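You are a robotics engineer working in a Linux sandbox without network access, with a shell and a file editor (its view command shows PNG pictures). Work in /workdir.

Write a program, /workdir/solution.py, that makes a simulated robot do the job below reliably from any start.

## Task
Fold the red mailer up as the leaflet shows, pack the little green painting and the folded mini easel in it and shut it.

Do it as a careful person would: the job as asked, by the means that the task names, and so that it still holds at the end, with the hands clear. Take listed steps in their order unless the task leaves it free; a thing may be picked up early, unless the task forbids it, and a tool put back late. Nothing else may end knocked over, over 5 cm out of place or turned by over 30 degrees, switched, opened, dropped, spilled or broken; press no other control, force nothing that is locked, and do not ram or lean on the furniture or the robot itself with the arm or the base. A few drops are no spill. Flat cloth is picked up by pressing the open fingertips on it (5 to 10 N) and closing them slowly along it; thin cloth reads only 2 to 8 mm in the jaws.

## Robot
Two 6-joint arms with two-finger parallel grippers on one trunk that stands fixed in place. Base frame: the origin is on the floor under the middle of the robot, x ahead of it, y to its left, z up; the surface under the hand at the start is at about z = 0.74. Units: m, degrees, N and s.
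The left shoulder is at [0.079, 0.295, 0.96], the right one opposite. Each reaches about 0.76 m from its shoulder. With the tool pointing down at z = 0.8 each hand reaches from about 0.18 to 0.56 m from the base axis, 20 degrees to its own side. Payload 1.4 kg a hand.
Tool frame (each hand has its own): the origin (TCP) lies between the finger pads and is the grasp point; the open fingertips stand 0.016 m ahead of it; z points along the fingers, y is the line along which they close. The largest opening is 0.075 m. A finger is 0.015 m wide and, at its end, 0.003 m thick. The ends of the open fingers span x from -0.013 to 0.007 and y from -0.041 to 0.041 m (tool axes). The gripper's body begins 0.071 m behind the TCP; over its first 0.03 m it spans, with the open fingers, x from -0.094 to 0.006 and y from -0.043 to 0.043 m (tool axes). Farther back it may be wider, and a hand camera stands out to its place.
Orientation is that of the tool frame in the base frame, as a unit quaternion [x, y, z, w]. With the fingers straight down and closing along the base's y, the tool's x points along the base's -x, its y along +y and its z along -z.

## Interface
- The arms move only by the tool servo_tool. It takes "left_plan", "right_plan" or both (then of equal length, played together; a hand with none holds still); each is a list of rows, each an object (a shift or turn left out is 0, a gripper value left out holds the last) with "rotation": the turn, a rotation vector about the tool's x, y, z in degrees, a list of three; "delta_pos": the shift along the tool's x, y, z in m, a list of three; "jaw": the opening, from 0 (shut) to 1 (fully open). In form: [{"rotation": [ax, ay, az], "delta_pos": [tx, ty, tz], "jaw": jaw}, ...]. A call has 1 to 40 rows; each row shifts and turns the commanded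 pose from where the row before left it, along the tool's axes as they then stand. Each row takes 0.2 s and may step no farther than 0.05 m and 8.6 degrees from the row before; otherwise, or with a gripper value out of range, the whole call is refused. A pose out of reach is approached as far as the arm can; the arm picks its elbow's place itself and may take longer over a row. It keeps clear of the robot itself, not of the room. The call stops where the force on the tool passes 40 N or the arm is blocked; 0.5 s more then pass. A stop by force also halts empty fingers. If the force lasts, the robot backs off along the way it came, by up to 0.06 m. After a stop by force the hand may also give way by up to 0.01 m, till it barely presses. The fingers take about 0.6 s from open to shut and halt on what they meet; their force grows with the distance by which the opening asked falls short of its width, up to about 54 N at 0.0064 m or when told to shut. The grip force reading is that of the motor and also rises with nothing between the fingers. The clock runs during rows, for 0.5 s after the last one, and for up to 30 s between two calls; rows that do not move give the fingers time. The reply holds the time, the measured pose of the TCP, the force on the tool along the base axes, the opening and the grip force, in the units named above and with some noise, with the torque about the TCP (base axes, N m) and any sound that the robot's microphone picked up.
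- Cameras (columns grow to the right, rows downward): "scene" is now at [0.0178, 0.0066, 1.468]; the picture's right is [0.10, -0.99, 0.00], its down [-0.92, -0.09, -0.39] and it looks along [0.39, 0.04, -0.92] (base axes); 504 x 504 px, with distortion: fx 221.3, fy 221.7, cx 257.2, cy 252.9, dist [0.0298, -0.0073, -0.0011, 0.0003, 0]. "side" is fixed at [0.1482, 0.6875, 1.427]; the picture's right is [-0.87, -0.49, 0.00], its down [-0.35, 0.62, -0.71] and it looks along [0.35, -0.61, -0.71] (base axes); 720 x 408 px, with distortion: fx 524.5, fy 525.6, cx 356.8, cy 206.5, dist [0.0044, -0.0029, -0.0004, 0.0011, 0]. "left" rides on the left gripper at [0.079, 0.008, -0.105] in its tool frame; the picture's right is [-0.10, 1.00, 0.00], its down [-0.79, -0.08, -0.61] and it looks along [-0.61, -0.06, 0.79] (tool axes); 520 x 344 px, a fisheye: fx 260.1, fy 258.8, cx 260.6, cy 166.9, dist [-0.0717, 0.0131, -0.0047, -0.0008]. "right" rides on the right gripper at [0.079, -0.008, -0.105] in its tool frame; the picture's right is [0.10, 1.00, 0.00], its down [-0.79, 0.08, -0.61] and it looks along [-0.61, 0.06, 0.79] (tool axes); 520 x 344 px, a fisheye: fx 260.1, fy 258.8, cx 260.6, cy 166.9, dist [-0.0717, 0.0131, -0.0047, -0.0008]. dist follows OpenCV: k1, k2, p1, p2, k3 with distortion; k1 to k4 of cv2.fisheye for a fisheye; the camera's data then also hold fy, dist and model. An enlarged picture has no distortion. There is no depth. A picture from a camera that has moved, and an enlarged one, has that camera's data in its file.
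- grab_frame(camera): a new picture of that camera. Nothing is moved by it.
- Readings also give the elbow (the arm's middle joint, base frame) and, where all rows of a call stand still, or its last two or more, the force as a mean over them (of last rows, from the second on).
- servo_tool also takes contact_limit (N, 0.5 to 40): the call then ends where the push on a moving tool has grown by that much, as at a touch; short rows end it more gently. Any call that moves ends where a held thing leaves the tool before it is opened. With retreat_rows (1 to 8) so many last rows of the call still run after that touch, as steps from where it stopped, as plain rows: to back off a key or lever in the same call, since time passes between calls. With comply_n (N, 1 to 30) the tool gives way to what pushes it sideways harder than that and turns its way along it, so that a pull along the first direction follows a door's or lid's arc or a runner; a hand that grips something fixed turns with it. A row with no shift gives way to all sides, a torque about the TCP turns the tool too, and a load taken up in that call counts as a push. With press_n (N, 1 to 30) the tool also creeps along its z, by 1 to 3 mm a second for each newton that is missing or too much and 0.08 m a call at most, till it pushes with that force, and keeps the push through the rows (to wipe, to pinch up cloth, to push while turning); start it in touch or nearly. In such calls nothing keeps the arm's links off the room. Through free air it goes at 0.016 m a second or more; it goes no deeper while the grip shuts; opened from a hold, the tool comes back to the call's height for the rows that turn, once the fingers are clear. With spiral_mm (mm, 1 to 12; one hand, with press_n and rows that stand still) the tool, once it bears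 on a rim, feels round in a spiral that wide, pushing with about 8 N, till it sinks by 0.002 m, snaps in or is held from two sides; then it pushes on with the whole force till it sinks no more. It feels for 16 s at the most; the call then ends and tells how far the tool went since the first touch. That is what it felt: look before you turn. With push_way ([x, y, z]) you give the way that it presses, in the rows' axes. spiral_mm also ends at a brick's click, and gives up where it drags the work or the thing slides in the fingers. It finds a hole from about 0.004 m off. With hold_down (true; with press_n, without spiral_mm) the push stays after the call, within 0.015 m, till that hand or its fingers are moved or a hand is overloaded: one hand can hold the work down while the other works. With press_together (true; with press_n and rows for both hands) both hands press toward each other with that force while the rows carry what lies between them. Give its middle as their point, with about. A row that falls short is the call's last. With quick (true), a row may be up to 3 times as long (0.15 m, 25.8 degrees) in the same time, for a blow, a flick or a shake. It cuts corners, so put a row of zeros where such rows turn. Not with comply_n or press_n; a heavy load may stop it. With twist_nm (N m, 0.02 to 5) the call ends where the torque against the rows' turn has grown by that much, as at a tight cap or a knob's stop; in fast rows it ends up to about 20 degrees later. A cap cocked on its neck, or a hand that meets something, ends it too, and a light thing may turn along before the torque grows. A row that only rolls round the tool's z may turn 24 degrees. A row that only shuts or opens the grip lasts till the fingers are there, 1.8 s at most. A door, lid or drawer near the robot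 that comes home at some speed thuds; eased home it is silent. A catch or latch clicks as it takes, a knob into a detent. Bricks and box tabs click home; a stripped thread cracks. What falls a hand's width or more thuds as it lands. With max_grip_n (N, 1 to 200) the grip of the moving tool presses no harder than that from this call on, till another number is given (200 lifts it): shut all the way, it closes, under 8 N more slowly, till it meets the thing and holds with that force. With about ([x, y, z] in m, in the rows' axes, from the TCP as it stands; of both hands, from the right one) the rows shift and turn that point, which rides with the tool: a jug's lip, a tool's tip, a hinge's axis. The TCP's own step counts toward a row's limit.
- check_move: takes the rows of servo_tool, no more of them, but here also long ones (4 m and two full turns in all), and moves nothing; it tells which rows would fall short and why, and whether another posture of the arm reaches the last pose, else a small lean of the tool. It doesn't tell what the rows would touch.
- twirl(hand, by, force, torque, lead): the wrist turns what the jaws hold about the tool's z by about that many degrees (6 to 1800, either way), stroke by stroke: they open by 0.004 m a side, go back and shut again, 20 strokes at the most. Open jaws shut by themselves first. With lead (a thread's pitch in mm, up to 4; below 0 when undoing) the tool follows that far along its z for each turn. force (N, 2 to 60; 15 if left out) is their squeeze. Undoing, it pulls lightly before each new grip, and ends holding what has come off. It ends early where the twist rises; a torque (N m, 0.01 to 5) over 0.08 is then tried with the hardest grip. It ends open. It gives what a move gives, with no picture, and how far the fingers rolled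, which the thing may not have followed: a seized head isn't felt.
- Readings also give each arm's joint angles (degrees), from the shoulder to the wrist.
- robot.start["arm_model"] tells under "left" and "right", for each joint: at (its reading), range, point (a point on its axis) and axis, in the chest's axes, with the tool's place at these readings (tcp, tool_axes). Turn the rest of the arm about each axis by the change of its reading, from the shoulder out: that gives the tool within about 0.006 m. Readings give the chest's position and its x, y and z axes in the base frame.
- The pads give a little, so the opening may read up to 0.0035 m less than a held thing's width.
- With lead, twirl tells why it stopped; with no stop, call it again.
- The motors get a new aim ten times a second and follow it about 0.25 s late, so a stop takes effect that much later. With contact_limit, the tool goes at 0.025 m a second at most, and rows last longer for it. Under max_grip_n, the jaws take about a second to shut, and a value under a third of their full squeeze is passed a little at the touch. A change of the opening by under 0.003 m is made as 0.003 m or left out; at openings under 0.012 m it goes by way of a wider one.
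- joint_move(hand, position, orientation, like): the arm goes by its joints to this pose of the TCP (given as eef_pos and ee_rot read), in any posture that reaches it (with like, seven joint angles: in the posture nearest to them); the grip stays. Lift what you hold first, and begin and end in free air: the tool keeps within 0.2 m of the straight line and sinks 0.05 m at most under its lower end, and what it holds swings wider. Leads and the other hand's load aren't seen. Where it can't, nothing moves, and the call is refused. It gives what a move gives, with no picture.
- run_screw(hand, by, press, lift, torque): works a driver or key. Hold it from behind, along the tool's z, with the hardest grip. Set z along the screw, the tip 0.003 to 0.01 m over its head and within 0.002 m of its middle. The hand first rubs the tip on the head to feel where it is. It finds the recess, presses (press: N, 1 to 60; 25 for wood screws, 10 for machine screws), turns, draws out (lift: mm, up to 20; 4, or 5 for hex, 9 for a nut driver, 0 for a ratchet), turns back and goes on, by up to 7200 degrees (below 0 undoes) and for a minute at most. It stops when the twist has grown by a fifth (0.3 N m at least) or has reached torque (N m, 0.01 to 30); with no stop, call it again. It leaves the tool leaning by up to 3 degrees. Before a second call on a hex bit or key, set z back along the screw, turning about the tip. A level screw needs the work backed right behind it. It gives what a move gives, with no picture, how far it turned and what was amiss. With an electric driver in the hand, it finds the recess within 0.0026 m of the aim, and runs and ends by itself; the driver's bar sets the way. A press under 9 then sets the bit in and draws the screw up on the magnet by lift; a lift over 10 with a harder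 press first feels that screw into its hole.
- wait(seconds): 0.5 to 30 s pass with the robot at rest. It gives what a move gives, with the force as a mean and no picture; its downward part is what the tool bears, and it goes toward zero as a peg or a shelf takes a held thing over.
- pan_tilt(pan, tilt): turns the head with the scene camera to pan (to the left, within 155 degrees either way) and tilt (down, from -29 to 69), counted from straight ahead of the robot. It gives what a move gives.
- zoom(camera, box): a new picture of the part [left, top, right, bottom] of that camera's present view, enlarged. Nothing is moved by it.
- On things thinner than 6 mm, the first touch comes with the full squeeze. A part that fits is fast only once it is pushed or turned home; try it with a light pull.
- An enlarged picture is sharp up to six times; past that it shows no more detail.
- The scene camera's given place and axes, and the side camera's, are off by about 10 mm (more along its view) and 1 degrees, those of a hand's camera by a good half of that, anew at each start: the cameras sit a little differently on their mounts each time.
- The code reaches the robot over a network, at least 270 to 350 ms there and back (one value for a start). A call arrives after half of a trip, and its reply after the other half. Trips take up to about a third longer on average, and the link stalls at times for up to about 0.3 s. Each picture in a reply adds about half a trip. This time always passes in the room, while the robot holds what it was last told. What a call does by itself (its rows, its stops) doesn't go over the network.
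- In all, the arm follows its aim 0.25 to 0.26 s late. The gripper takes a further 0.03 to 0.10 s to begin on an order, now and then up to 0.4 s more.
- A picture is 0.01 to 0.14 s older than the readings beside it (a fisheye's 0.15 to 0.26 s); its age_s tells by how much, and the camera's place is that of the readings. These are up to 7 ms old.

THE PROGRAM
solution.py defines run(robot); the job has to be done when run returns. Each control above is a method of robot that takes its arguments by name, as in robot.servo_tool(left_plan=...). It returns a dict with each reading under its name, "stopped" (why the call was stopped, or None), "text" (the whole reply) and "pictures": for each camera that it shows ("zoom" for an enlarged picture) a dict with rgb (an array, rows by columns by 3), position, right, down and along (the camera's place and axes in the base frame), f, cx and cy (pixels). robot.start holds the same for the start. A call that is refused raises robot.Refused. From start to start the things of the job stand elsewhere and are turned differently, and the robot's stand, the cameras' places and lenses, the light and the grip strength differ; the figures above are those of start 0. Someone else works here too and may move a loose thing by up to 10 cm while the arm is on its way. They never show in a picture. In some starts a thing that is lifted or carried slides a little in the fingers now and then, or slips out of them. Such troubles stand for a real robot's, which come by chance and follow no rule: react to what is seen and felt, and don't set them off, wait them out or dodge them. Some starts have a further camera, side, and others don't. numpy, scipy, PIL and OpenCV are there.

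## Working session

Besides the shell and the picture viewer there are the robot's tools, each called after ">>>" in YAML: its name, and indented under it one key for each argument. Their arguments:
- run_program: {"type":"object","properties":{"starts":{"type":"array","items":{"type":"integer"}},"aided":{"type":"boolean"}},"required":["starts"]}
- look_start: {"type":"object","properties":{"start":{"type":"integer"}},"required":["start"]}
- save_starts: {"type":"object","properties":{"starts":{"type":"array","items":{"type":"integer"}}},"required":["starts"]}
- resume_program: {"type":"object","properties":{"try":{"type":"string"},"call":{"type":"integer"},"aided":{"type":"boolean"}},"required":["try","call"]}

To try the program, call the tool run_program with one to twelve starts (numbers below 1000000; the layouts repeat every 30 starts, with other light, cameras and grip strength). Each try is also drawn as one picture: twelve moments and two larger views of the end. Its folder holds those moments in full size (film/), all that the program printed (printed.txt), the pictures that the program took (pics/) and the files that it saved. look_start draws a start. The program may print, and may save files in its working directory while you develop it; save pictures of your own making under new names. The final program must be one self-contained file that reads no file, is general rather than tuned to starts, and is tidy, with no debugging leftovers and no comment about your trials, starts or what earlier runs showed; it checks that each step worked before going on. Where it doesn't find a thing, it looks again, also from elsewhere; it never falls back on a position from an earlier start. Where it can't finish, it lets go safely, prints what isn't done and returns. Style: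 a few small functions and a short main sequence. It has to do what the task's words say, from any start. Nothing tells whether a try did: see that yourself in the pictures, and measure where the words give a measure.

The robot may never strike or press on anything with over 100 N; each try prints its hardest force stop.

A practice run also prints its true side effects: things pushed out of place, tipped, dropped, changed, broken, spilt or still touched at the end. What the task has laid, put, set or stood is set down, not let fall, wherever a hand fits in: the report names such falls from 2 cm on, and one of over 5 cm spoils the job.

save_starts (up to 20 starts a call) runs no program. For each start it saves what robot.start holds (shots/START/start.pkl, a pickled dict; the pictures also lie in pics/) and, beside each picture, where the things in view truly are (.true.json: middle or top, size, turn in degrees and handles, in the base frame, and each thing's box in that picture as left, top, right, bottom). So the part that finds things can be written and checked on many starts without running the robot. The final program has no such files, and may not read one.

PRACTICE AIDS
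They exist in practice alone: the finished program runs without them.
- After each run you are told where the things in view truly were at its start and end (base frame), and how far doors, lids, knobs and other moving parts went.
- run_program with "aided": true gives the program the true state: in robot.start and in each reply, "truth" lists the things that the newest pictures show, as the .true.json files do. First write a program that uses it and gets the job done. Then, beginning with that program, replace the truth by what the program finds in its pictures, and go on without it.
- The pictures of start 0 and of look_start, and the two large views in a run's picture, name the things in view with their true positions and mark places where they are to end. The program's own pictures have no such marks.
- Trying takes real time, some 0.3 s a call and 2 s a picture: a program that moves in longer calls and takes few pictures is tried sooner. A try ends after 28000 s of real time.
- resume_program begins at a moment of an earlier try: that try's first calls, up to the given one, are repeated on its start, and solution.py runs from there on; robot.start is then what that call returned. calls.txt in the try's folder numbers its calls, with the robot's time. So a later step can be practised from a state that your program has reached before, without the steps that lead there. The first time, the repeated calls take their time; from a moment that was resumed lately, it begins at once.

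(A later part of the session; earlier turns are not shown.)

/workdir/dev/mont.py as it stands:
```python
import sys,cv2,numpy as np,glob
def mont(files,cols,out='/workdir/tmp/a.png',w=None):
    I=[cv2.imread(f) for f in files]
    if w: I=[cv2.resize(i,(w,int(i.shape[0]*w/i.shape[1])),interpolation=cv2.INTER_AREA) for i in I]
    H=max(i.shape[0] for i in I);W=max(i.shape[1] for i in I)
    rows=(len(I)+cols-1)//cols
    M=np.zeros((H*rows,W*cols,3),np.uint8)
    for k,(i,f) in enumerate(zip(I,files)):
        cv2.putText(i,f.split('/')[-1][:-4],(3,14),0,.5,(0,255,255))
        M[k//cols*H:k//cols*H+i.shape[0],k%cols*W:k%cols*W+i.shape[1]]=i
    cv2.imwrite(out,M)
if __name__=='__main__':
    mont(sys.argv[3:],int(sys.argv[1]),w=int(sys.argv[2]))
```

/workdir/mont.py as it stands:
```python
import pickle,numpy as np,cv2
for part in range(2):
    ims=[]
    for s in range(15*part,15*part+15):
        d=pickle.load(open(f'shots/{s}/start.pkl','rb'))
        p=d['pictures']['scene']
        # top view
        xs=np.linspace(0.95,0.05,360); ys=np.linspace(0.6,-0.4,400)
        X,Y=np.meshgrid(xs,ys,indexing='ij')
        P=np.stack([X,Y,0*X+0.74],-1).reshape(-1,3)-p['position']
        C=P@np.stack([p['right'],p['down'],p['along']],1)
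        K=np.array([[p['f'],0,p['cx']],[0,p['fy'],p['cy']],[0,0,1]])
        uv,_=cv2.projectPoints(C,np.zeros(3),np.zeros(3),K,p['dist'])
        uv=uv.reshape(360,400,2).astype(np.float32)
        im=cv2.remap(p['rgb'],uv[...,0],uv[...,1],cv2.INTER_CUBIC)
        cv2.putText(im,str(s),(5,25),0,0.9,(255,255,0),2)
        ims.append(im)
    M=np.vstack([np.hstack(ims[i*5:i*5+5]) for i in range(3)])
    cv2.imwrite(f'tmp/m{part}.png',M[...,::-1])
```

>>> resume_program:
  try: "092_start38"
  call: 466
  aided: true

```text
start 38: the program ran to its end; ended at 1172 s after 41 calls; force stops 0; side effects: none; picture: runs/098_start38/film.png
truly, at the start (base frame, m): red mailer middle [0.522, 0.159, 0.741], turned 149.0 degrees; little green painting middle [0.355, -0.166, 0.748], turned -46.0 degrees; red mailer inside top [0.52, 0.155, 0.743], turned 149.0 degrees; folded mini easel middle [0.646, -0.095, 0.749], turned 149.0 degrees; drain hopper middle [0.335, 0.64, 0.765], turned -90.0 degrees; catch beaker middle [0.335, 0.415, 0.775], turned -90.0 degrees; red mailer tuck flap middle [0.393, -0.057, 0.741], turned to -0.0 degrees (shut 90.0, open 0.0); thumb nut middle [0.431, 0.415, 0.757], turned -90.0 degrees; red mailer lid middle [0.435, 0.012, 0.741], turned to -0.0 degrees (shut 90.0, open 0.0); red mailer right lid wing middle [0.35, 0.062, 0.741], turned to 0.0 degrees (shut 90.0, open 0.0); thumb nut middle [0.483, 0.415, 0.757], turned -90.0 degrees; spacer tube middle [0.529, 0.415, 0.787], turned -90.0 degrees; red mailer left lid wing middle [0.519, -0.039, 0.741], turned to 0.0 degrees (shut 90.0, open 0.0); peg board middle [0.505, 0.415, 0.753], turned -90.0 degrees; spacer tube middle [0.579, 0.415, 0.787], turned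 -90.0 degrees; red mailer back wall middle [0.478, 0.085, 0.741], turned to -0.0 degrees (shut 90.0, open 0.0)
truly, at the end (base frame, m): red mailer middle [0.369, 0.005, 0.741], turned -115.0 degrees; little green painting middle [0.364, -0.033, 0.751], turned -120.0 degrees; red mailer inside top [0.373, 0.003, 0.743], turned -115.0 degrees; folded mini easel middle [0.386, 0.03, 0.752], turned 68.0 degrees; red mailer left lid wing middle [0.428, 0.057, 0.855], turned to 103.6 degrees (shut 90.0, open 0.0); red mailer right lid wing middle [0.367, -0.073, 0.855], turned to 103.2 degrees (shut 90.0, open 0.0); red mailer left wall top middle [0.405, 0.082, 0.801], turned to 84.4 degrees (shut 90.0, open 0.0); red mailer right wall top middle [0.333, -0.072, 0.801], turned to 89.2 degrees (shut 90.0, open 0.0); red mailer left outer wall middle [0.406, 0.085, 0.771], turned to 89.6 degrees (shut 90.0, open 0.0); red mailer right outer wall middle [0.332, -0.075, 0.771], turned to 89.5 degrees (shut 90.0, open 0.0); red mailer right front ear middle [0.304, -0.059, 0.77], turned to 89.5 degrees (shut 90.0, open 0.0); red mailer left inner wall middle [0.403, 0.079, 0.772], turned to 94.9 degrees (shut 90.0, open 0.0); red mailer right inner wall middle [0.335, -0.069, 0.772], turned to 90.1 degrees (shut 90.0, open 0.0); red mailer left back ear middle [0.433, 0.069, 0.769], turned to 89.5 degrees (shut 90.0, open 0.0); red mailer tuck flap middle [0.41, -0.014, 0.936], turned to 8.2 degrees (shut 90.0, open 0.0); spacer tube middle [0.529, 0.415, 0.787], turned -90.0 degrees
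truly, parts that move: red mailer tuck flap turns from 90 (shut) to 0 (open) degrees: -0 at the start, -0 to 19.6 on the way, 8.2 at the end; red mailer lid turns from 90 (shut) to 0 (open) degrees: -0 at the start, -0 to 4.5 on the way, 1.6 at the end; red mailer right lid wing turns from 90 (shut) to 0 (open) degrees: 0 at the start, 0 to 172 on the way, 103.2 at the end; red mailer left lid wing turns from 90 (shut) to 0 (open) degrees: 0 at the start, 0 to 172 on the way, 103.6 at the end; red mailer back wall turns from 90 (shut) to 0 (open) degrees: -0 at the start, -0 to 91.3 on the way, 91.2 at the end; red mailer left wall top turns from 90 (shut) to 0 (open) degrees: 84.4 at the start, 84.4 to 84.4 on the way, 84.4 at the end; red mailer left inner wall turns from 90 (shut) to 0 (open) degrees: 94.8 at the start, 94.8 to 94.9 on the way, 94.9 at the end; red mailer left outer wall turns from 90 (shut) to 0 (open) degrees: 89.5 at the start, 89.5 to 89.6 on the way, 89.6 at the end
shut_lid
#33 shut_lid -2 -1 y-1    lfe:103/90 | g 56 3 f 2 3
#34 let_go_lid -4 2 y-1    | g 5 75 f 17 9
#35 let_go_lid 0 4 y1  lbe=88  ERR -1 3 y0 t2 | g 75 5 f 11 17
#36 let_go_lid 0 -50 y-22 * flap=126  flap:126/8 | g 35 75 f 13 15
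Trying again: the left hand cannot reach [393. 117. 853.].
#37 attempt -0 0 y0  flap=11  | g 75 75 f 2 3
#38 shut_lid 0 0 y-0    | g 75 75 f 1 2
FAILED the left hand cannot reach [459. 102. 867.]
```

```bash
cd /workdir; ls runs/098_start38/film; grep -n "" runs/098_start38/calls.txt | sed -n '485,497p' | cut -d: -f2; python3 dev/mont.py 4 390 $(ls runs/098_start38/pics/*zoom.png | sed -n '3,4p') $(ls runs/098_start38/film/*.png | sed -n '6,11p')
```

```text
00_1079s.png
01_1079s.png
02_1079s.png
03_1138s.png
04_1138s.png
05_1138s.png
06_1138s.png
07_1138s.png
08_1138s.png
09_1172s.png
10_1172s.png
11_1172s.png
485 1132.8 s servo_tool
486 1134.7 s servo_tool
487 1135.0 s zoom
488 1138.0 s servo_tool
489 1140.0 s servo_tool
490 1145.1 s servo_tool
491 1146.4 s servo_tool
492 1147.6 s servo_tool
493 1148.9 s servo_tool
494 1150.8 s servo_tool
495 1152.6 s servo_tool
496 1152.9 s zoom
497 1153.7 s zoom
```

View /workdir/tmp/a.png

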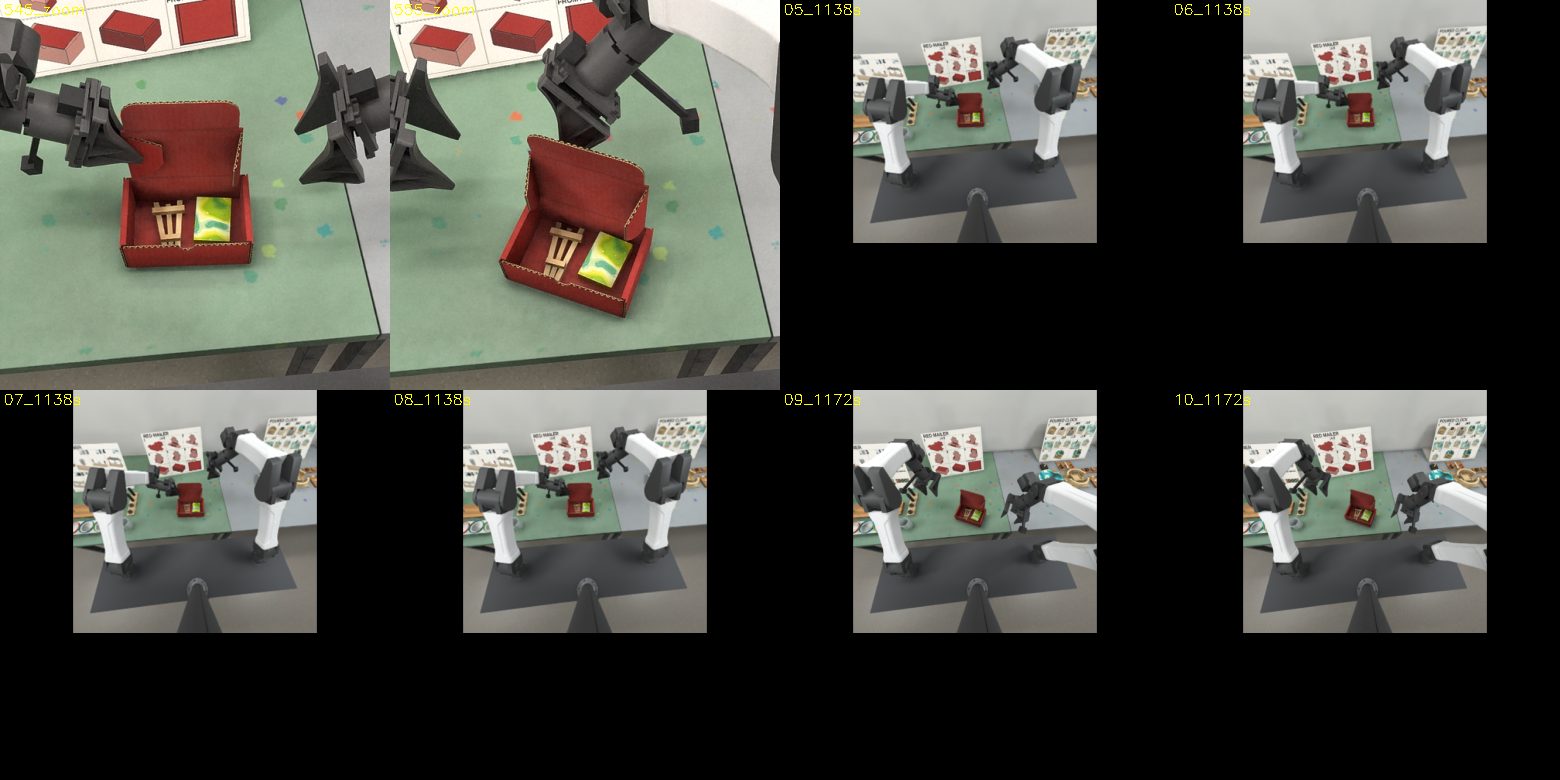

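```bash
cd /workdir && ls && wc -l src/*.py dev/*.py && cat mk2 && cat src/a_geo.py src/b_arm.py
```

```text
an1.py
an2.py
an3.py
an4.py
an5.py
an6.py
dev
geo.py
last
mk
mk2
mont.py
pics
px
pz
runs
shots
solution.py
src
st
start0
summ.py
sv
tmp
    88 src/a_geo.py
   165 src/b_arm.py
    61 src/c_model.py
   126 src/d_rig.py
    49 src/e_cam.py
   200 src/f_track.py
    56 src/g_items.py
   107 src/h_survey.py
   133 src/i_goods.py
    84 src/j_drag.py
   107 src/k_crease.py
   179 src/l_tray.py
   152 src/m_lid.py
    85 src/n_main.py
    31 dev/an_probe.py
    34 dev/an_probe2.py
    33 dev/an_probe3.py
    75 dev/base.py
    26 dev/cal0.py
    55 dev/chor0.py
   178 dev/chor_054.py
   175 dev/chor_065.py
   175 dev/chor_066.py
    25 dev/e1.py
    10 dev/e10.py
    13 dev/e11.py
    23 dev/e12.py
    24 dev/e13.py
    20 dev/e14.py
    30 dev/e2.py
    29 dev/e3.py
    29 dev/e4.py
    24 dev/e5.py
    26 dev/e6.py
    33 dev/e7.py
    31 dev/e8.py
    22 dev/e9.py
     5 dev/f1.py
    20 dev/f2.py
    21 dev/g1.py
    38 dev/h2.py
    83 dev/harness.py
    34 dev/kin.py
     8 dev/log.py
    11 dev/mock.py
    13 dev/mont.py
    10 dev/r.py
    34 dev/rig0.py
    81 dev/rig1.py
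   146 dev/sim.py
     5 dev/t1.py
    36 dev/v.py
    40 dev/vis0.py
  3298 total
#!/bin/sh
cd /workdir; cat src/*.py dev/harness.py "$@" > solution.py; python3 -c "exec(open('solution.py').read())"
"""Fold the red mailer, pack the painting and the easel in it and shut it.

Lengths are in millimetres and angles in degrees. The mailer's own frame has its origin
under the middle of its base: u runs to its right wall, v to its lid and z up. Hand
motions are written for the right hand in that frame and mirrored for the left one.
"""
import re
from dataclasses import dataclass, replace
from functools import partial
from itertools import product

import cv2
import numpy as np
from scipy.optimize import least_squares
from scipy.spatial import ConvexHull
from scipy.spatial.transform import Rotation

UP = np.array([0.0, 0.0, 1.0])


class Failed(Exception):
    """A step could not be done."""


def require(condition, complaint):
    if not condition:
        raise Failed(complaint)


# ---------------------------------------------------------------- geometry

def unit(v):
    v = np.asarray(v, float)
    return v / np.linalg.norm(v, axis=-1, keepdims=True).clip(1e-12)


def cos(a):
    return np.cos(np.radians(a))


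def sin(a):
    return np.sin(np.radians(a))


def wrap(a, period=360):
    return (a + period / 2) % period - period / 2


def ramp(x, none, full):
    return np.clip((x - none) / (full - none), 0, 1)


def spin(w):
    """Rotation matrix of a rotation vector in degrees."""
    return cv2.Rodrigues(np.radians(np.asarray(w, float)))[0]


def unspin(R):
    return Rotation.from_matrix(R).as_rotvec(degrees=True)


def pose(R=np.eye(3), p=(0, 0, 0)):
    T = np.eye(4)
    T[:3, :3], T[:3, 3] = R, p
    return T


def planar(x, y, yaw, z=0.0):
    return pose(spin(UP * yaw), (x, y, z))


def inverse(T):
    return pose(T[:3, :3].T, -T[:3, :3].T @ T[:3, 3])


def apply(T, points):
    return np.asarray(points, float) @ T[:3, :3].T + T[:3, 3]


def axes(z, x):
    """Right-handed axes with this z, and x as near to the given one as it can be."""
    z, x = unit(z), np.asarray(x, float)
    x = unit(x - z * (x @ z))
    return np.stack([x, np.cross(z, x), z], 1)


def yaw_of(T):
    return np.degrees(np.arctan2(T[1, 0], T[0, 0]))
# ---------------------------------------------------------------- arms

JOINTS = [0, 1, 3, 4, 5, 6]
STIFFNESS = np.radians([450e3, 330e3, 330e3, 20e3, 18e3, 10e3])    # N mm per degree
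FRICTION_LAG = np.array([0.0, 0.25, 0.25, 0.5, 0.5, 0.8])
TIP = np.array([0.0, 0.0, 16.0])
FULL_GAP = 75.0
STAND_EDGE = np.array([150.0, 790.0])


@dataclass
class Goal:
    """A place for the point between the fingertips, and a force to exert at `contact` (tool axes, from there)."""
    at: np.ndarray
    R: np.ndarray
    push: np.ndarray
    gap: float
    contact: tuple = (0, 0, 0)

    def moved(self, T):
        return replace(self, at=apply(T, self.at), R=T[:3, :3] @ self.R, push=T[:3, :3] @ self.push)

    def shifted(self, by):
        return replace(self, at=self.at + by)

    def pushing(self, force):
        return replace(self, push=force)

    def opened(self, gap):
        return replace(self, gap=gap)

    def raised(self, by):
        return self.shifted(by * UP).pushing(np.zeros(3))

    def backed(self, by):
        return self.shifted(-by * self.R[:, 2]).pushing(np.zeros(3))

    def toward(self, other, t):
        blend = {name: (1 - t) * np.array(getattr(self, name)) + t * np.array(getattr(other, name))
                 for name in ("at", "push", "gap", "contact")}
        return Goal(R=self.R @ spin(t * unspin(self.R.T @ other.R)), **blend)


def goal(at, z=(0, 0, -1), x=(0, -1, 0), push=(0, 0, 0), gap=0.0, point=(0, 0, 0)):
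    """Fingers along z, camera toward x, and `point` (tool axes, from the tips) at `at`."""
    R = axes(z, x)
    return Goal(np.asarray(at, float) - R @ np.asarray(point, float), R, np.asarray(push, float), gap, point)


class Arm:
    """Kinematics of one arm, and what is known of the errors in its readings."""

    def __init__(self, name, start):
        model = start["arm_model"][name]
        chest = pose(np.array(start["chest axes"]).T, np.array(start["chest position"]) * 1000)
        self.name, self.side = name, 1 if name == "right" else -1
        self.zero = np.array(model["at"])[JOINTS]
        self.limits = np.array(model["range"])[JOINTS].T
        self.points = apply(chest, np.array(model["point"])[JOINTS] * 1000)
        self.axes = unit(np.array(model["axis"])[JOINTS]) @ chest[:3, :3].T
        tool = Rotation.from_matrix(np.array(model["tool_axes"]).T).as_matrix()
        self.tool = chest @ pose(tool, np.array(model["tcp"]) * 1000)
        self.offsets, self.shift, self.lag, self.effort = np.zeros(6), np.zeros(3), np.zeros(6), 1.0
        self.read(start)
        self.anchor()
        self.mount = self.given_mount = inverse(self.reading) @ View(start["pictures"][name]).pose

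    def bearing(self, point):
        x, y = point[:2] - self.points[0][:2]
        return np.degrees(np.arctan2(y, x))

    def chain(self, q):
        """Tool pose, joint axes and joint points at the joint angles q."""
        R, p, joint_axes, joint_points = np.eye(3), np.zeros(3), [], []
        for axis, point, angle in zip(self.axes, self.points, q - self.zero):
            joint_axes.append(R @ axis)
            joint_points.append(R @ point + p)
            turn = spin(axis * angle)
            p, R = p + R @ (point - turn @ point), R @ turn
        return pose(R, p) @ self.tool, np.array(joint_axes), np.array(joint_points)

    def solve(self, target, q):
        """Joint angles for a tool pose, from the guess q, and whether they reach it."""
        for _ in range(40):
            T, joint_axes, joint_points = self.chain(q)
            miss = np.r_[target[:3, 3] - T[:3, 3], 3 * unspin(target[:3, :3] @ T[:3, :3].T)]
            if np.abs(miss).max() < 0.03:
                break
            J = np.vstack([np.radians(np.cross(joint_axes, T[:3, 3] - joint_points)).T, 3 * joint_axes.T])
            step = np.linalg.solve(J.T @ J + 0.003 * np.eye(6), J.T @ miss)
            q = np.clip(q + step * min(1, 20 / np.abs(step).max()), *self.limits)
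        return q, np.linalg.norm(miss) < 1

    def posture(self, g, guess=(0, 40, 100, 45, 90, 0)):
        """True joint angles that put the fingers at a goal in the base frame."""
        return self.solve(pose(g.R, g.at - g.R @ TIP - self.shift), np.array(guess, float))

    def reaches(self, *goals, bend=37):
        """Whether the arm gets there with its elbow neither straight nor folded, and its camera clear of the robot's stand."""
        for q, reached in map(self.posture, goals):
            clearance = np.linalg.norm(((self.chain(q)[0] @ self.mount)[[0, 2], 3] - STAND_EDGE).clip(0))
            if not reached or np.abs(q - self.limits).min() < 5 or not bend < q[2] < 147 or clearance < 65:
                return False
        return True

    def read(self, reply):
        R = Rotation.from_quat(reply[self.name + "_ee_rot"]).as_matrix()
        self.reading = pose(R, np.array(reply[self.name + "_eef_pos"]) * 1000)
        self.q = self.solve(self.reading, np.array(reply[self.name + "_joint angles"])[JOINTS])[0]
        self.gap = reply[self.name + "_finger_gap"] * 1000
        self.force, self.moment = np.array(reply[self.name + "_force"]), np.array(reply[self.name + "_moment"]) * 1000

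    def true_pose(self, q=None):
        return pose(p=self.shift) @ self.chain((self.q if q is None else q) + self.offsets)[0]

    def anchor(self, gap=FULL_GAP):
        """Take the measured pose as the commanded one, as the robot does after a stop."""
        T = self.true_pose()
        self.command, self.aimed, self.adrift = self.reading, self.q + self.offsets, True
        self.goal = Goal(apply(T, TIP), T[:3, :3], np.zeros(3), gap)

    def row(self, g):
        """The servo row to a nearby goal, allowing for the joints' give and friction."""
        q, reached = self.posture(g, self.aimed)
        if not reached:
            raise Failed(f"the {self.name} hand cannot reach {g.at.round()}")
        T, joint_axes, joint_points = self.chain(q)
        torque = np.cross(joint_axes, apply(T, TIP + g.contact) - joint_points) @ g.push * self.effort
        self.lag = np.clip(self.lag + 2 * (q - self.aimed), -FRICTION_LAG, FRICTION_LAG)
        sent = np.clip(q + torque / STIFFNESS + self.lag - self.offsets, self.limits[0] + 0.5, self.limits[1] - 0.5)
        command = self.chain(sent)[0]
        step = inverse(self.command) @ command
        self.command, self.aimed, self.goal = command, q, g
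        return {"delta_pos": (step[:3, 3] / 1000).tolist(), "rotation": unspin(step[:3, :3]).tolist(),
                "jaw": float(np.clip(g.gap / FULL_GAP, 0, 1))}

    def nearest(self, g, guess):
        """The goal itself, or the nearest to it that the arm can reach."""
        T = pose(p=self.shift) @ self.chain(np.clip(self.posture(g, guess)[0], *(self.limits + [[2], [-2]])))[0]
        return replace(g, at=apply(T, TIP), R=T[:3, :3])

    def detour(self, first, last):
        """Goals from one to another through free air, with the wrist turning the way that it can."""
        start = self.posture(first, self.aimed)[0]
        end, reached = self.posture(last)
        if not reached:
            raise Failed(f"the {self.name} hand cannot reach {last.at.round()}")
        goals = []
        for t in np.linspace(0, 1, 9)[1:-1]:
            q = start + t * (end - start)
            goals.append(self.nearest(replace(first.toward(last, t), R=self.chain(q)[0][:3, :3]), q))
        return goals + [last]

    def path(self, goals, pace):
        """Goals no farther apart than `pace` along straight lines through the given ones."""
        path, last = [], self.goal
        for g in goals:
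            turn = np.linalg.norm(unspin(last.R.T @ g.R))
            length = np.linalg.norm(g.at - last.at) + 1.5 * np.linalg.norm(g.push - last.push)
            n = int(max(length / pace, turn / min(5.5, pace / 2), abs(g.gap - last.gap) / min(20, 2 * pace))) + 1
            path += [last.toward(g, (i + 1) / n) for i in range(n)]
            last = g
        return path
```

```bash
cd /workdir && cat src/c_model.py src/d_rig.py
```

```text
# ---------------------------------------------------------------- the mailer

CARD = 2.8
BLANK_MIDDLE = np.array([0.0, 54.0, 0.0])
GYRATION = 145.0


@dataclass
class Panel:
    """A flat part of the blank: its outline, and the crease that joins it to its parent."""
    parent: str
    pivot: tuple
    outward: tuple
    outline: np.ndarray


def blank_panels():
    def both_halves(half):
        half = np.array(half, float)
        return np.vstack([half, half[::-1] * [-1, 1]])

    ear = np.array([(85, 59.5), (134, 59.5), (137, 63), (137, 98), (112, 112), (85, 113.5)])
    wing = np.array([(77.5, 117), (92, 122), (106, 134), (117, 148), (127, 165), (127, 201), (77.5, 218)])
    flap = [(72.5, 225), (72.5, 256), (70.8, 264.4), (66.1, 271.6), (58.9, 276.3), (50.5, 278)]
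    panels = {
        "base": Panel("", (0, 0), (0, 0), both_halves([(88.2, -56.5), (88.2, 56.5)])),
        "front": Panel("base", (0, -56.5), (0, -1), both_halves([(4, -105.8), (9, -110), (10.5, -115.5), (85, -115.5), (85, -56.5)])),
        "back": Panel("base", (0, 56.5), (0, 1), both_halves([(85, 56.5), (85, 115.7)])),
        "lid": Panel("back", (0, 115.7), (0, 1), both_halves([(77.5, 115.7), (77.5, 225)])),
        "flap": Panel("lid", (0, 225), (0, 1), both_halves(flap)),
    }
    for side, s in (("right", 1), ("left", -1)):
        for name, parent, crease, outline in (
                ("front ear", "front", 85, ear[::-1] * [1, -1]),
                ("back ear", "back", 85, ear),
                ("wing", "lid", 77.5, wing),
                ("outer", "base", 88.2, [(88.2, -57.3), (147.2, -57.3), (147.2, 57.3), (88.2, 57.3)]),
                ("top", side + " outer", 147.2, [(147.2, -53.5), (154, -53.5), (154, 53.5), (147.2, 53.5)]),
                ("inner", side + " top", 154, [(154, -53.5), (210.5, -50.5), (210.5, 50.5), (154, 53.5)])):
            panels[f"{side} {name}"] = Panel(parent, (s * crease, 0), (s, 0), (np.array(outline) * [s, 1])[::s])
    return panels


PANELS = blank_panels()
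CREASES = list(PANELS)[1:]


def hinged(pivot, outward, angle):
    R, pivot = spin(np.array([outward[1], -outward[0], 0]) * angle), np.array([*pivot, CARD / 2])
    return pose(R, pivot - R @ pivot)


def folded(angles):
    """For each panel, the transform from the flat blank to its place at these crease angles.

    The angle of the base tells how far the whole has rocked over onto its back wall."""
    places = {"base": hinged(PANELS["back"].pivot, (0, -1), angles.get("base", 0))}
    for name in CREASES:
        panel = PANELS[name]
        places[name] = places[panel.parent] @ hinged(panel.pivot, panel.outward, angles[name])
    return places
# ---------------------------------------------------------------- moving

FORCE_CEILING = 30.0


def mirrored(g, side):
    flip, swap = np.array([side, 1, 1]), np.array([1, side, 1])
    return Goal(g.at * flip, g.R * flip[:, None] * swap, g.push * flip, g.gap, g.contact * swap)


class Rig:
    """The robot, and what is known of the mailer: its frame `box` and its crease angles."""

    def __init__(self, robot):
        self.robot = robot
        self.right, self.left = self.arms = [Arm(name, robot.start) for name in ("right", "left")]
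        self.box, self.angles = np.eye(4), dict.fromkeys(CREASES, 0.0)
        self.head, self.correction, self.tints = robot.start["pictures"]["scene"], np.eye(4), {}
        self.heard, self.near, self.far, self.used_ears = "", 0, 0, set()

    def other(self, arm):
        return self.left if arm is self.right else self.right

    def take(self, reply):
        for arm in self.arms:
            arm.read(reply)
        self.heard += reply["text"]
        return reply

    def send(self, paths):
        """Play one call's worth of goals, and return why the robot stopped, if it did."""
        before = {arm: vars(arm).copy() for arm in paths}
        try:
            rows = {arm.name + "_plan": [arm.row(g) for g in path] for arm, path in paths.items()}
            reply = self.take(self.robot.servo_tool(**rows))
        except (Failed, self.robot.Refused) as error:
            for arm, state in before.items():
                vars(arm).update(state)
            raise Failed(str(error)) from error
        for arm in paths:
            arm.adrift |= "out of reach" in reply["text"]
        short = max(map(float, re.findall(r"short by (\d+\.\d+) m", reply["text"])), default=0)
        return reply["stopped"] or ("a hand cannot get where it should" if short > 0.012 else None)

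    def play(self, plans, pace, rest=0, patience=4):
        """Take the arms through their goals (base frame) together, then stand for `rest` rows."""
        paths = {arm: arm.path(goals, pace) for arm, goals in plans.items()}
        length = max(map(len, paths.values())) + rest
        paths = {arm: path + path[-1:] * (length - len(path)) for arm, path in paths.items()}
        for first in range(0, length, 40):
            stop = self.send({arm: path[first:first + 40] for arm, path in paths.items()})
            if stop:
                row = min(first + min(map(int, re.findall(r"row (\d+)", stop)), default=1), length) - 1
                self.regain({arm: paths[arm][row] if arm in paths else arm.goal for arm in self.arms}, stop, patience)
                self.play({arm: path[row:] for arm, path in paths.items()}, pace, 0, patience - 1)
                return

    def regain(self, goals, stop, patience):
        """Take up the pushes that a stop has ended, more gently, unless a hand has run into something."""
        for arm, g in goals.items():
            arm.anchor(g.gap)
            arm.effort *= 0.8 if "force" in stop and arm.name in stop else 1
        pressing = any(arm.name in stop and np.linalg.norm(g.push) > 5 for arm, g in goals.items())
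        require(patience and (pressing or "held thing" in stop), stop)
        self.play({arm: [g] for arm, g in goals.items()}, 12, patience=patience - 1)

    def grip(self, arm, gap, force=200):
        """Move the jaws alone; they keep to this squeeze till the next such call."""
        self.take(self.robot.servo_tool(**{arm.name + "_plan": [{"jaw": gap / FULL_GAP}]}, max_grip_n=force))
        arm.goal = arm.goal.opened(gap)

    def placed(self, arm, goals):
        return [mirrored(g, arm.side).moved(self.box) for g in goals]

    def go(self, arm, *goals, pace=10, rest=0):
        self.play({arm: self.placed(arm, goals)}, pace, rest)

    def both(self, plans, pace=10, rest=0):
        self.play({arm: self.placed(arm, goals) for arm, goals in plans.items()}, pace, rest)

    def press(self, arm, g, force, pace=8, rest=0):
        """Bear down at a goal with this force, or with less where the robot's limit is near."""
        self.go(arm, g.pushing(g.push - force / 2 * UP), pace=pace)
        spare = (FORCE_CEILING - np.linalg.norm(arm.force)) / 1.2
        self.go(arm, g.pushing(g.push - min(force, force / 2 + spare) * UP), pace=pace, rest=rest)

    def travel(self, ends):
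        self.fly({arm: self.placed(arm, [g])[0] for arm, g in ends.items()})

    def fly(self, ends, rest=0):
        """Take the arms through free air to these goals (base frame)."""
        self.play({arm: arm.detour(arm.goal, g) for arm, g in ends.items()}, 40, rest)
        for arm in ends:
            if arm.adrift or np.linalg.norm(apply(arm.true_pose(), TIP) - arm.goal.at) > 6:
                self.reset(arm)

    def reset(self, arm):
        """Send the commanded pose outright, since rows only say how it changes."""
        self.take(self.robot.joint_move(
            hand=arm.name, position=(arm.command[:3, 3] / 1000).tolist(), like=np.insert(arm.q, 2, 0).tolist(),
            orientation=Rotation.from_matrix(arm.command[:3, :3]).as_quat().tolist()))
        arm.adrift, arm.effort = False, 1.0

    def aim(self, arm):
        """The arm's present goal, in the terms that `go` takes."""
        return mirrored(arm.goal.moved(inverse(self.box)), arm.side)

    def tip(self, arm, point=(0, 0, 0)):
        """Where the fingertips are measured to be, in the terms that `go` takes."""
        point = TIP + np.multiply(point, [1, arm.side, 1])
        return apply(inverse(self.box) @ arm.true_pose(), point) * [arm.side, 1, 1]

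    def picture(self, camera):
        return self.robot.grab_frame(camera=camera)["pictures"][camera]

    def overhead(self, centre, half):
        """An enlarged view from the head of a square of the table."""
        corners = View(self.head, self.correction).pixels(level_grid(centre, half, half)).reshape(-1, 2)
        corners = corners.clip(0, self.head["rgb"].shape[1::-1])
        reply = self.robot.zoom(camera="scene", box=[*corners.min(0).tolist(), *corners.max(0).tolist()])
        return View(reply["pictures"]["zoom"], self.correction)

    def hand_view(self, arm):
        view = View(self.picture(arm.name))
        view.pose = arm.true_pose() @ arm.mount
        return view
```

```bash
cd /workdir && cat src/m_lid.py src/n_main.py; cat tmp/t.py; cat dev/r.py dev/h2.py
```

```text
# ---------------------------------------------------------------- shutting the lid

def sideways(at, pitch, yaw=0, **more):
    """Fingers that come in from the side, with the camera under them."""
    return goal(at, (-cos(pitch) * cos(yaw), cos(pitch) * sin(yaw), -sin(pitch)), -UP, **more)


def outside(panel, spot, off=0, **angles):
    """A point this far off the outer face of a part of the lid, and the way into that face."""
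    at = on(panel, (*spot, -off), back=90, **angles)
    return at, on(panel, (*spot, 1 - off), back=90, **angles) - at


def pinch_lid(rig, arm):
    """Hold the upright lid by its edge, with the wing still flat."""
    g = sideways((66, 57, 105), 30, gap=40)
    rig.travel({arm: g.backed(95)})
    rig.go(arm, g, pace=15)
    rig.go(arm, g.opened(0), rest=2)
    rig.go(arm, g.opened(0).pushing(-8 * UP))
    require(1 < arm.gap < 5, "the lid is not between the fingers")


def pinch_wing(rig, arm):
    """Fold a wing flat on the lid with one finger, and end pinching both with the other behind."""
    def at(angle, off=1):
        point, inward = outside("right wing", (np.interp(angle, (90, 170), (116, 106)), 167), off, wing=angle)
        gap = min(62, 66 - point[1]) if angle > 90 else 56
        return sideways(point, 26, push=3 * inward * (angle < 130 and off == 1), gap=gap, point=(0, gap / 2 + 1, 0))

    first, pinch = rig.angles[arm.name + " wing"], sideways((56, 54, 102), 25)
    rig.travel({arm: at(first, 18).backed(35)})
    rig.go(arm, at(first, 18), *map(at, np.arange(150, first - 15, -15)[::-1]), pinch, pinch.pushing(-8 * UP), rest=2)
    require(4 < arm.gap < 9, f"the {arm.name} wing is not folded onto the lid")
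    rig.angles[arm.name + " wing"] = 172


def let_go_lid(rig, arm):
    rig.grip(arm, 20)
    rig.go(arm, rig.aim(arm).raised(0), sideways((64, 30, 105), 25, gap=FULL_GAP), pace=12)
    rig.go(arm, sideways((150, 30, 140), 30, gap=FULL_GAP), pace=20)
    rig.angles[arm.name + " wing"] = min(rig.angles[arm.name + " wing"], 103)
    look(rig)


def hold_top(rig, arm):
    """Bear on the top of a side wall, clear of the lid's way."""
    g = sideways((83, -24, 62), 30, gap=36, point=(6, 0, -9))
    rig.travel({arm: g.backed(40).raised(30)})
    rig.go(arm, g.raised(10), g, pace=8)
    rig.press(arm, g, 22)


def guide(rig, arm, *goals):
    """Go through the goals one by one, making up for how far the fingers trailed at the last."""
    lead = np.zeros(3)
    for g in goals:
        rig.go(arm, g.shifted(lead), pace=8)
        lead = np.clip(lead - 0.8 * (rig.tip(arm) - g.at), -15, 15)


def lid_hand(at, lean, gap, finger, push):
    R = spin(U * lean)
    return goal(at, R @ (-1, 0, -1), R @ -UP, push, gap, (6, finger * gap / 2, 0))


def by_flap(flap, force, off=0):
    point, inward = outside("flap", (-15, 264), off, flap=flap)
    return lid_hand(point, np.interp(flap, (60, 116), (5, -12)), 58, 1, force * inward)


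def by_both(lid):
    """One finger on the lid, and the other keeping the flap bent in."""
    low, in_flap = outside("flap", (-15, 259), lid=lid, flap=116)
    high, in_lid = outside("lid", (-15, np.interp(lid, (5, 60), (200, 185))), lid=lid)
    span = high - low
    g = lid_hand(high, np.degrees(np.arctan2(span[2], span[1])), np.linalg.norm(span), -1, 5 * in_flap + 3 * in_lid)
    return replace(g, contact=(6, 0, 0))


def by_lid(lid, force):
    point, inward = outside("lid", (-15, 185), lid=lid)
    return lid_hand(point, -8, 62, -1, force * inward)


def fold_flap(rig, arm):
    first = by_flap(rig.angles["flap"], 0, 20)
    rig.travel({arm: first.shifted(130 * U)})
    rig.go(arm, first, pace=30)
    rig.go(arm, *[by_flap(a, 5) for a in np.linspace(rig.angles["flap"], 116, 10)])
    rig.angles["flap"] = 116
    guide(rig, arm, by_both(0), by_both(0))


def tuck(rig, arm):
    """Bring the lid down with the flap bent in behind the front wall, and press it home."""
    other = rig.other(arm)
    rig.angles.update(lid=90, flap=90)
    guide(rig, arm, *map(by_both, (5, 17, 30, 42, 52, 60, 69)))
    rig.go(arm, by_lid(71, 6), pace=6)
    rig.go(other, rig.aim(other).raised(4), rig.aim(other).raised(4).backed(40), pace=8)
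    rig.go(arm, by_lid(90, 15), pace=6)
    rise(rig, arm)
    rise(rig, other)


def open_lid(rig, arm):
    """Stand a lid that has sprung halfway open upright again."""
    def at(lid, u=45):
        return goal(on("lid", (u, 231, 38), back=90, lid=lid), (-cos(35), 0, -sin(35)))

    first = min(rig.angles["lid"], 55) + 8
    hold_top(rig, rig.other(arm))
    rig.travel({arm: at(first, 130)})
    rig.go(arm, *map(at, np.linspace(first, -12, 8)), rest=2)
    rig.go(arm, at(15), at(15, 130), pace=20)
    rise(rig, *rig.arms)
    look(rig, {"lid": 0, "flap": 40})
    require(rig.angles["lid"] < 12, "the lid does not open again")


def shut_lid(rig):
    left, right = rig.left, rig.right
    rise(rig, left, right)
    look(rig)
    if rig.angles["lid"] > 12:
        open_lid(rig, right)
    if rig.angles["left wing"] < 45:
        pinch_lid(rig, left)
        pinch_wing(rig, right)
        let_go_lid(rig, left)
        pinch_wing(rig, left)
        let_go_lid(rig, right)
    else:
        pinch_wing(rig, left)
    fold_flap(rig, right)
    let_go_lid(rig, left)
    hold_top(rig, left)
    tuck(rig, right)
    check_shut(rig)


def check_shut(rig):
    """Look from above that nothing sticks out, and from the side that the lid stays down."""
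    confirm(rig, {"flap": 90, "left wing": 90, "right wing": 90})
    rig.travel({rig.right: sideways((200, 0, 110), 40, gap=FULL_GAP)})
    rig.go(rig.right, rig.aim(rig.right), rest=2)
    rig.angles["lid"] = scan_crease(rig.hand_view(rig.right), rig.box, rig.angles, "lid")
    log('lid', rig.angles["lid"])
    require(rig.angles["lid"] > 83, "the lid does not stay shut")


# ---------------------------------------------------------------- the job

def let_go(rig):
    """Set down or release whatever the hands hold, and take them away."""
    for arm in sorted(rig.arms, key=lambda arm: -arm.goal.push[2]):
        g = arm.goal
        if g.gap == 0 and arm.gap > 20:
            set_down(rig, arm, g.raised(TABLE + 4 - g.at[2]))
        elif g.at[2] < TABLE + 100 or np.linalg.norm(g.push):
            rig.play({arm: [arm.nearest(g.raised(3), arm.aimed)]}, 7)
            rig.grip(arm, max(g.gap, 24))
            g = arm.goal.backed(70)
            rig.play({arm: [arm.nearest(g.raised(lift), arm.aimed) for lift in (6, 60)]}, 15)
    park(rig, *rig.arms)


def sprung_back(angles):
    """About where the creases that have been folded come to rest when they are let go."""
    rests = {"lid": 50, "flap": 55, "left wing": 103, "right wing": 103}
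    if angles["right outer"] < 80:
        rests.update(front=50, back=38)
    return {name: min(angle, rests.get(name, 90)) for name, angle in angles.items() if angle > 8}


def attempt(rig, step, *args, tries=5):
    """Do a step, which raises Failed unless it has worked; if so, let go, look again and retry."""
    for _ in range(tries - 1):
        try:
            return step(rig, *args)
        except Failed as complaint:
            print(f"Trying again: {complaint}.")
        let_go(rig)
        look(rig, sprung_back(rig.angles))
    return step(rig, *args)


def make_room(rig):
    find_blank(rig)
    attempt(rig, calibrate_arms)
    survey_table(rig)
    attempt(rig, put_aside, PAINTING, -480)
    attempt(rig, put_aside, EASEL, -390)
    survey_table(rig)
    attempt(rig, drag_blank, work_place(rig, FRONT_REACH))
    attempt(rig, calibrate_arms)


def fold_tray(rig):
    for end in (FRONT, BACK):
        for arm in rig.arms:
            attempt(rig, crease_ear, arm, end)
    for arm in rig.arms:
        attempt(rig, curl_side, arm)
    for end in (BACK, FRONT):
        attempt(rig, crease_wall, rig.right, end)
    attempt(rig, fold_first_side)
    attempt(rig, fold_second_side)


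def pack_goods(rig):
    for item in (PAINTING, EASEL):
        attempt(rig, pack, item)
    attempt(rig, straighten_tray)


def shut_mailer(rig):
    attempt(rig, shut_lid)


def run(robot):
    rig = Rig(robot)
    undone = ["folding the mailer", "packing the painting and the easel", "shutting the lid"]
    try:
        make_room(rig)
        for stage in (fold_tray, pack_goods, shut_mailer):
            stage(rig)
            undone.pop(0)
    except Failed as complaint:
        print(f"Not done: {', '.join(undone)}, because {complaint}.")
    try:
        let_go(rig)
    except Failed as complaint:
        print(f"The hands could not be taken away, because {complaint}.")
def run(robot):
    rig,tag=resumed(robot);print(tag)
    global tuck,open_lid
    t0,o0=tuck,open_lid
    def tuck(rig,arm):
        global tuck
        tuck=t0;note(rig,'held','scene');rig.angles.update(lid=90,flap=90);rig.go(arm,by_flap(80,0),by_flap(50,0,15),by_flap(0,0,15));rig.go(arm,*[by_lid(a,3).opened(0).shifted(25*V) for a in (0,20,40,60,85)]);rise(rig,*rig.arms)
    def open_lid(rig,arm): traced(rig,'scene',arm);o0(rig,arm);del rig.go
    try: attempt(rig,shut_lid,tries=2)
    except Failed as e: print('FAILED',e)
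def resumed(robot):
    rig=load(robot);t=robot.start['t']
    tag=[l.split()[1] for f in sorted(glob.glob('/workdir/runs/*/saved.txt')) for l in open(f) if abs(float(l.split()[-1])-t)<.25][-1]
    return rig,tag
def traced(rig,cam=None,arm=None):
    go=rig.go
    def g(a,*k,**kw):
        go(a,*k,**kw)
        if arm in(None,a): note(rig,'.',cam)
    rig.go=g
import sys,os
FALLBACK=True
_look=look
def look(rig,expected=()):
    tag=sys._getframe(1).f_code.co_name;tag=sys._getframe(2).f_code.co_name if tag=='confirm' else tag
    z=rig.robot.zoom;got=[]
    class P:
        def zoom(s,**k): got.append(z(**k));return got[-1]
    before=rig.box,dict(rig.angles);rob,rig.robot=rig.robot,P();err=None
    try: _look(rig,expected)
    except Failed as e: err=e
    rig.robot=rob;rig.cams={'scene':rig.head}
    rig.looks=getattr(rig,'looks',0)+1;A={};B=None;E=''
    if got[-1].get('truth'):
        B,A,tilt=true_state(rig,got[-1])
        if tag=='calibrate_arms' or not hasattr(rig,'W0'): rig.W0=inverse(rig.correction)@rig.box@inverse(B)
        rig.W=rig.correction@rig.W0
        if tilt is not None:
            B=rig.W@B;D=inverse(B)@rig.box
            if np.abs(D[:2,3]).max()>2.5 or abs(yaw_of(D))>1.6 or tilt>1: E+=' ERR %.0f %.0f y%.0f t%d'%(*D[:2,3],yaw_of(D),tilt)
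            if FALLBACK and np.abs(D[:2,3]).max()>5 and tag!='drag_blank': rig.box=B;E+=' FALLBACK'
        E+=''.join(' %s:%.0f/%.0f'%(short(n),rig.angles[n],A[n]) for n in A if abs(A[n]-rig.angles[n])>(3 if n in('front','back') else 12))
    pickle.dump((tag,[g['pictures']['zoom'] for g in got],rig.correction,before,dict(expected),(rig.box,dict(rig.angles)),(B,A)),open('look_%02d.pkl'%rig.looks,'wb'))
    D=inverse(before[0])@rig.box
    if tag not in('drag_blank','calibrate_arms'): print('#%d'%rig.looks,tag,'%.0f %.0f y%.0f'%(*D[:2,3],yaw_of(D)),'*'*(len(got)>1),' '.join('%s=%.0f'%(short(n),a) for n,a in rig.angles.items() if abs(a-before[1][n])>5),E,'| g %.0f %.0f f %.0f %.0f'%(rig.right.gap,rig.left.gap,FMAX.pop('r',0),FMAX.pop('l',0)))
    if err: raise err
def note(rig,tag,cam=None,**k):
    hs=' '.join('%s%s f%s g%.1f'%(a.name[0].upper(),(rig.tip(a)-rig.aim(a).at).round().astype(int),(rig.box[:3,:3].T@a.force*[a.side,1,1]).round().astype(int),a.gap) for a in rig.arms)
    for c in (cam or '-').split(): r=zoom_at(rig,c,**k) if c=='scene' else rig.robot.wait(seconds=.5) if c=='-' else rig.robot.grab_frame(camera=c)
    A=true_state(rig,r)[1] if r.get('truth') else {}
    print('  ',tag,' '.join('%s=%.0f'%(short(n),A[n]) for n in CREASES if n in A and abs(A[n]-SEEN.get(n,0))>(.9 if n in("front","back") else 3) and not SEEN.update({n:A[n]})),'|',re.sub(r'\[ +','[',re.sub(' +',' ',hs)))
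def _saving(f):
    def g(rig,*a):
        try: save(rig,f.__name__)
        except Exception as e: print('save',e)
        return f(rig,*a)
    return g
for _n in ('put_aside','fold_tray','crease_wall','fold_first_side','fold_second_side','pack_goods','shut_lid','tuck'): globals()[_n]=_saving(globals()[_n])
```

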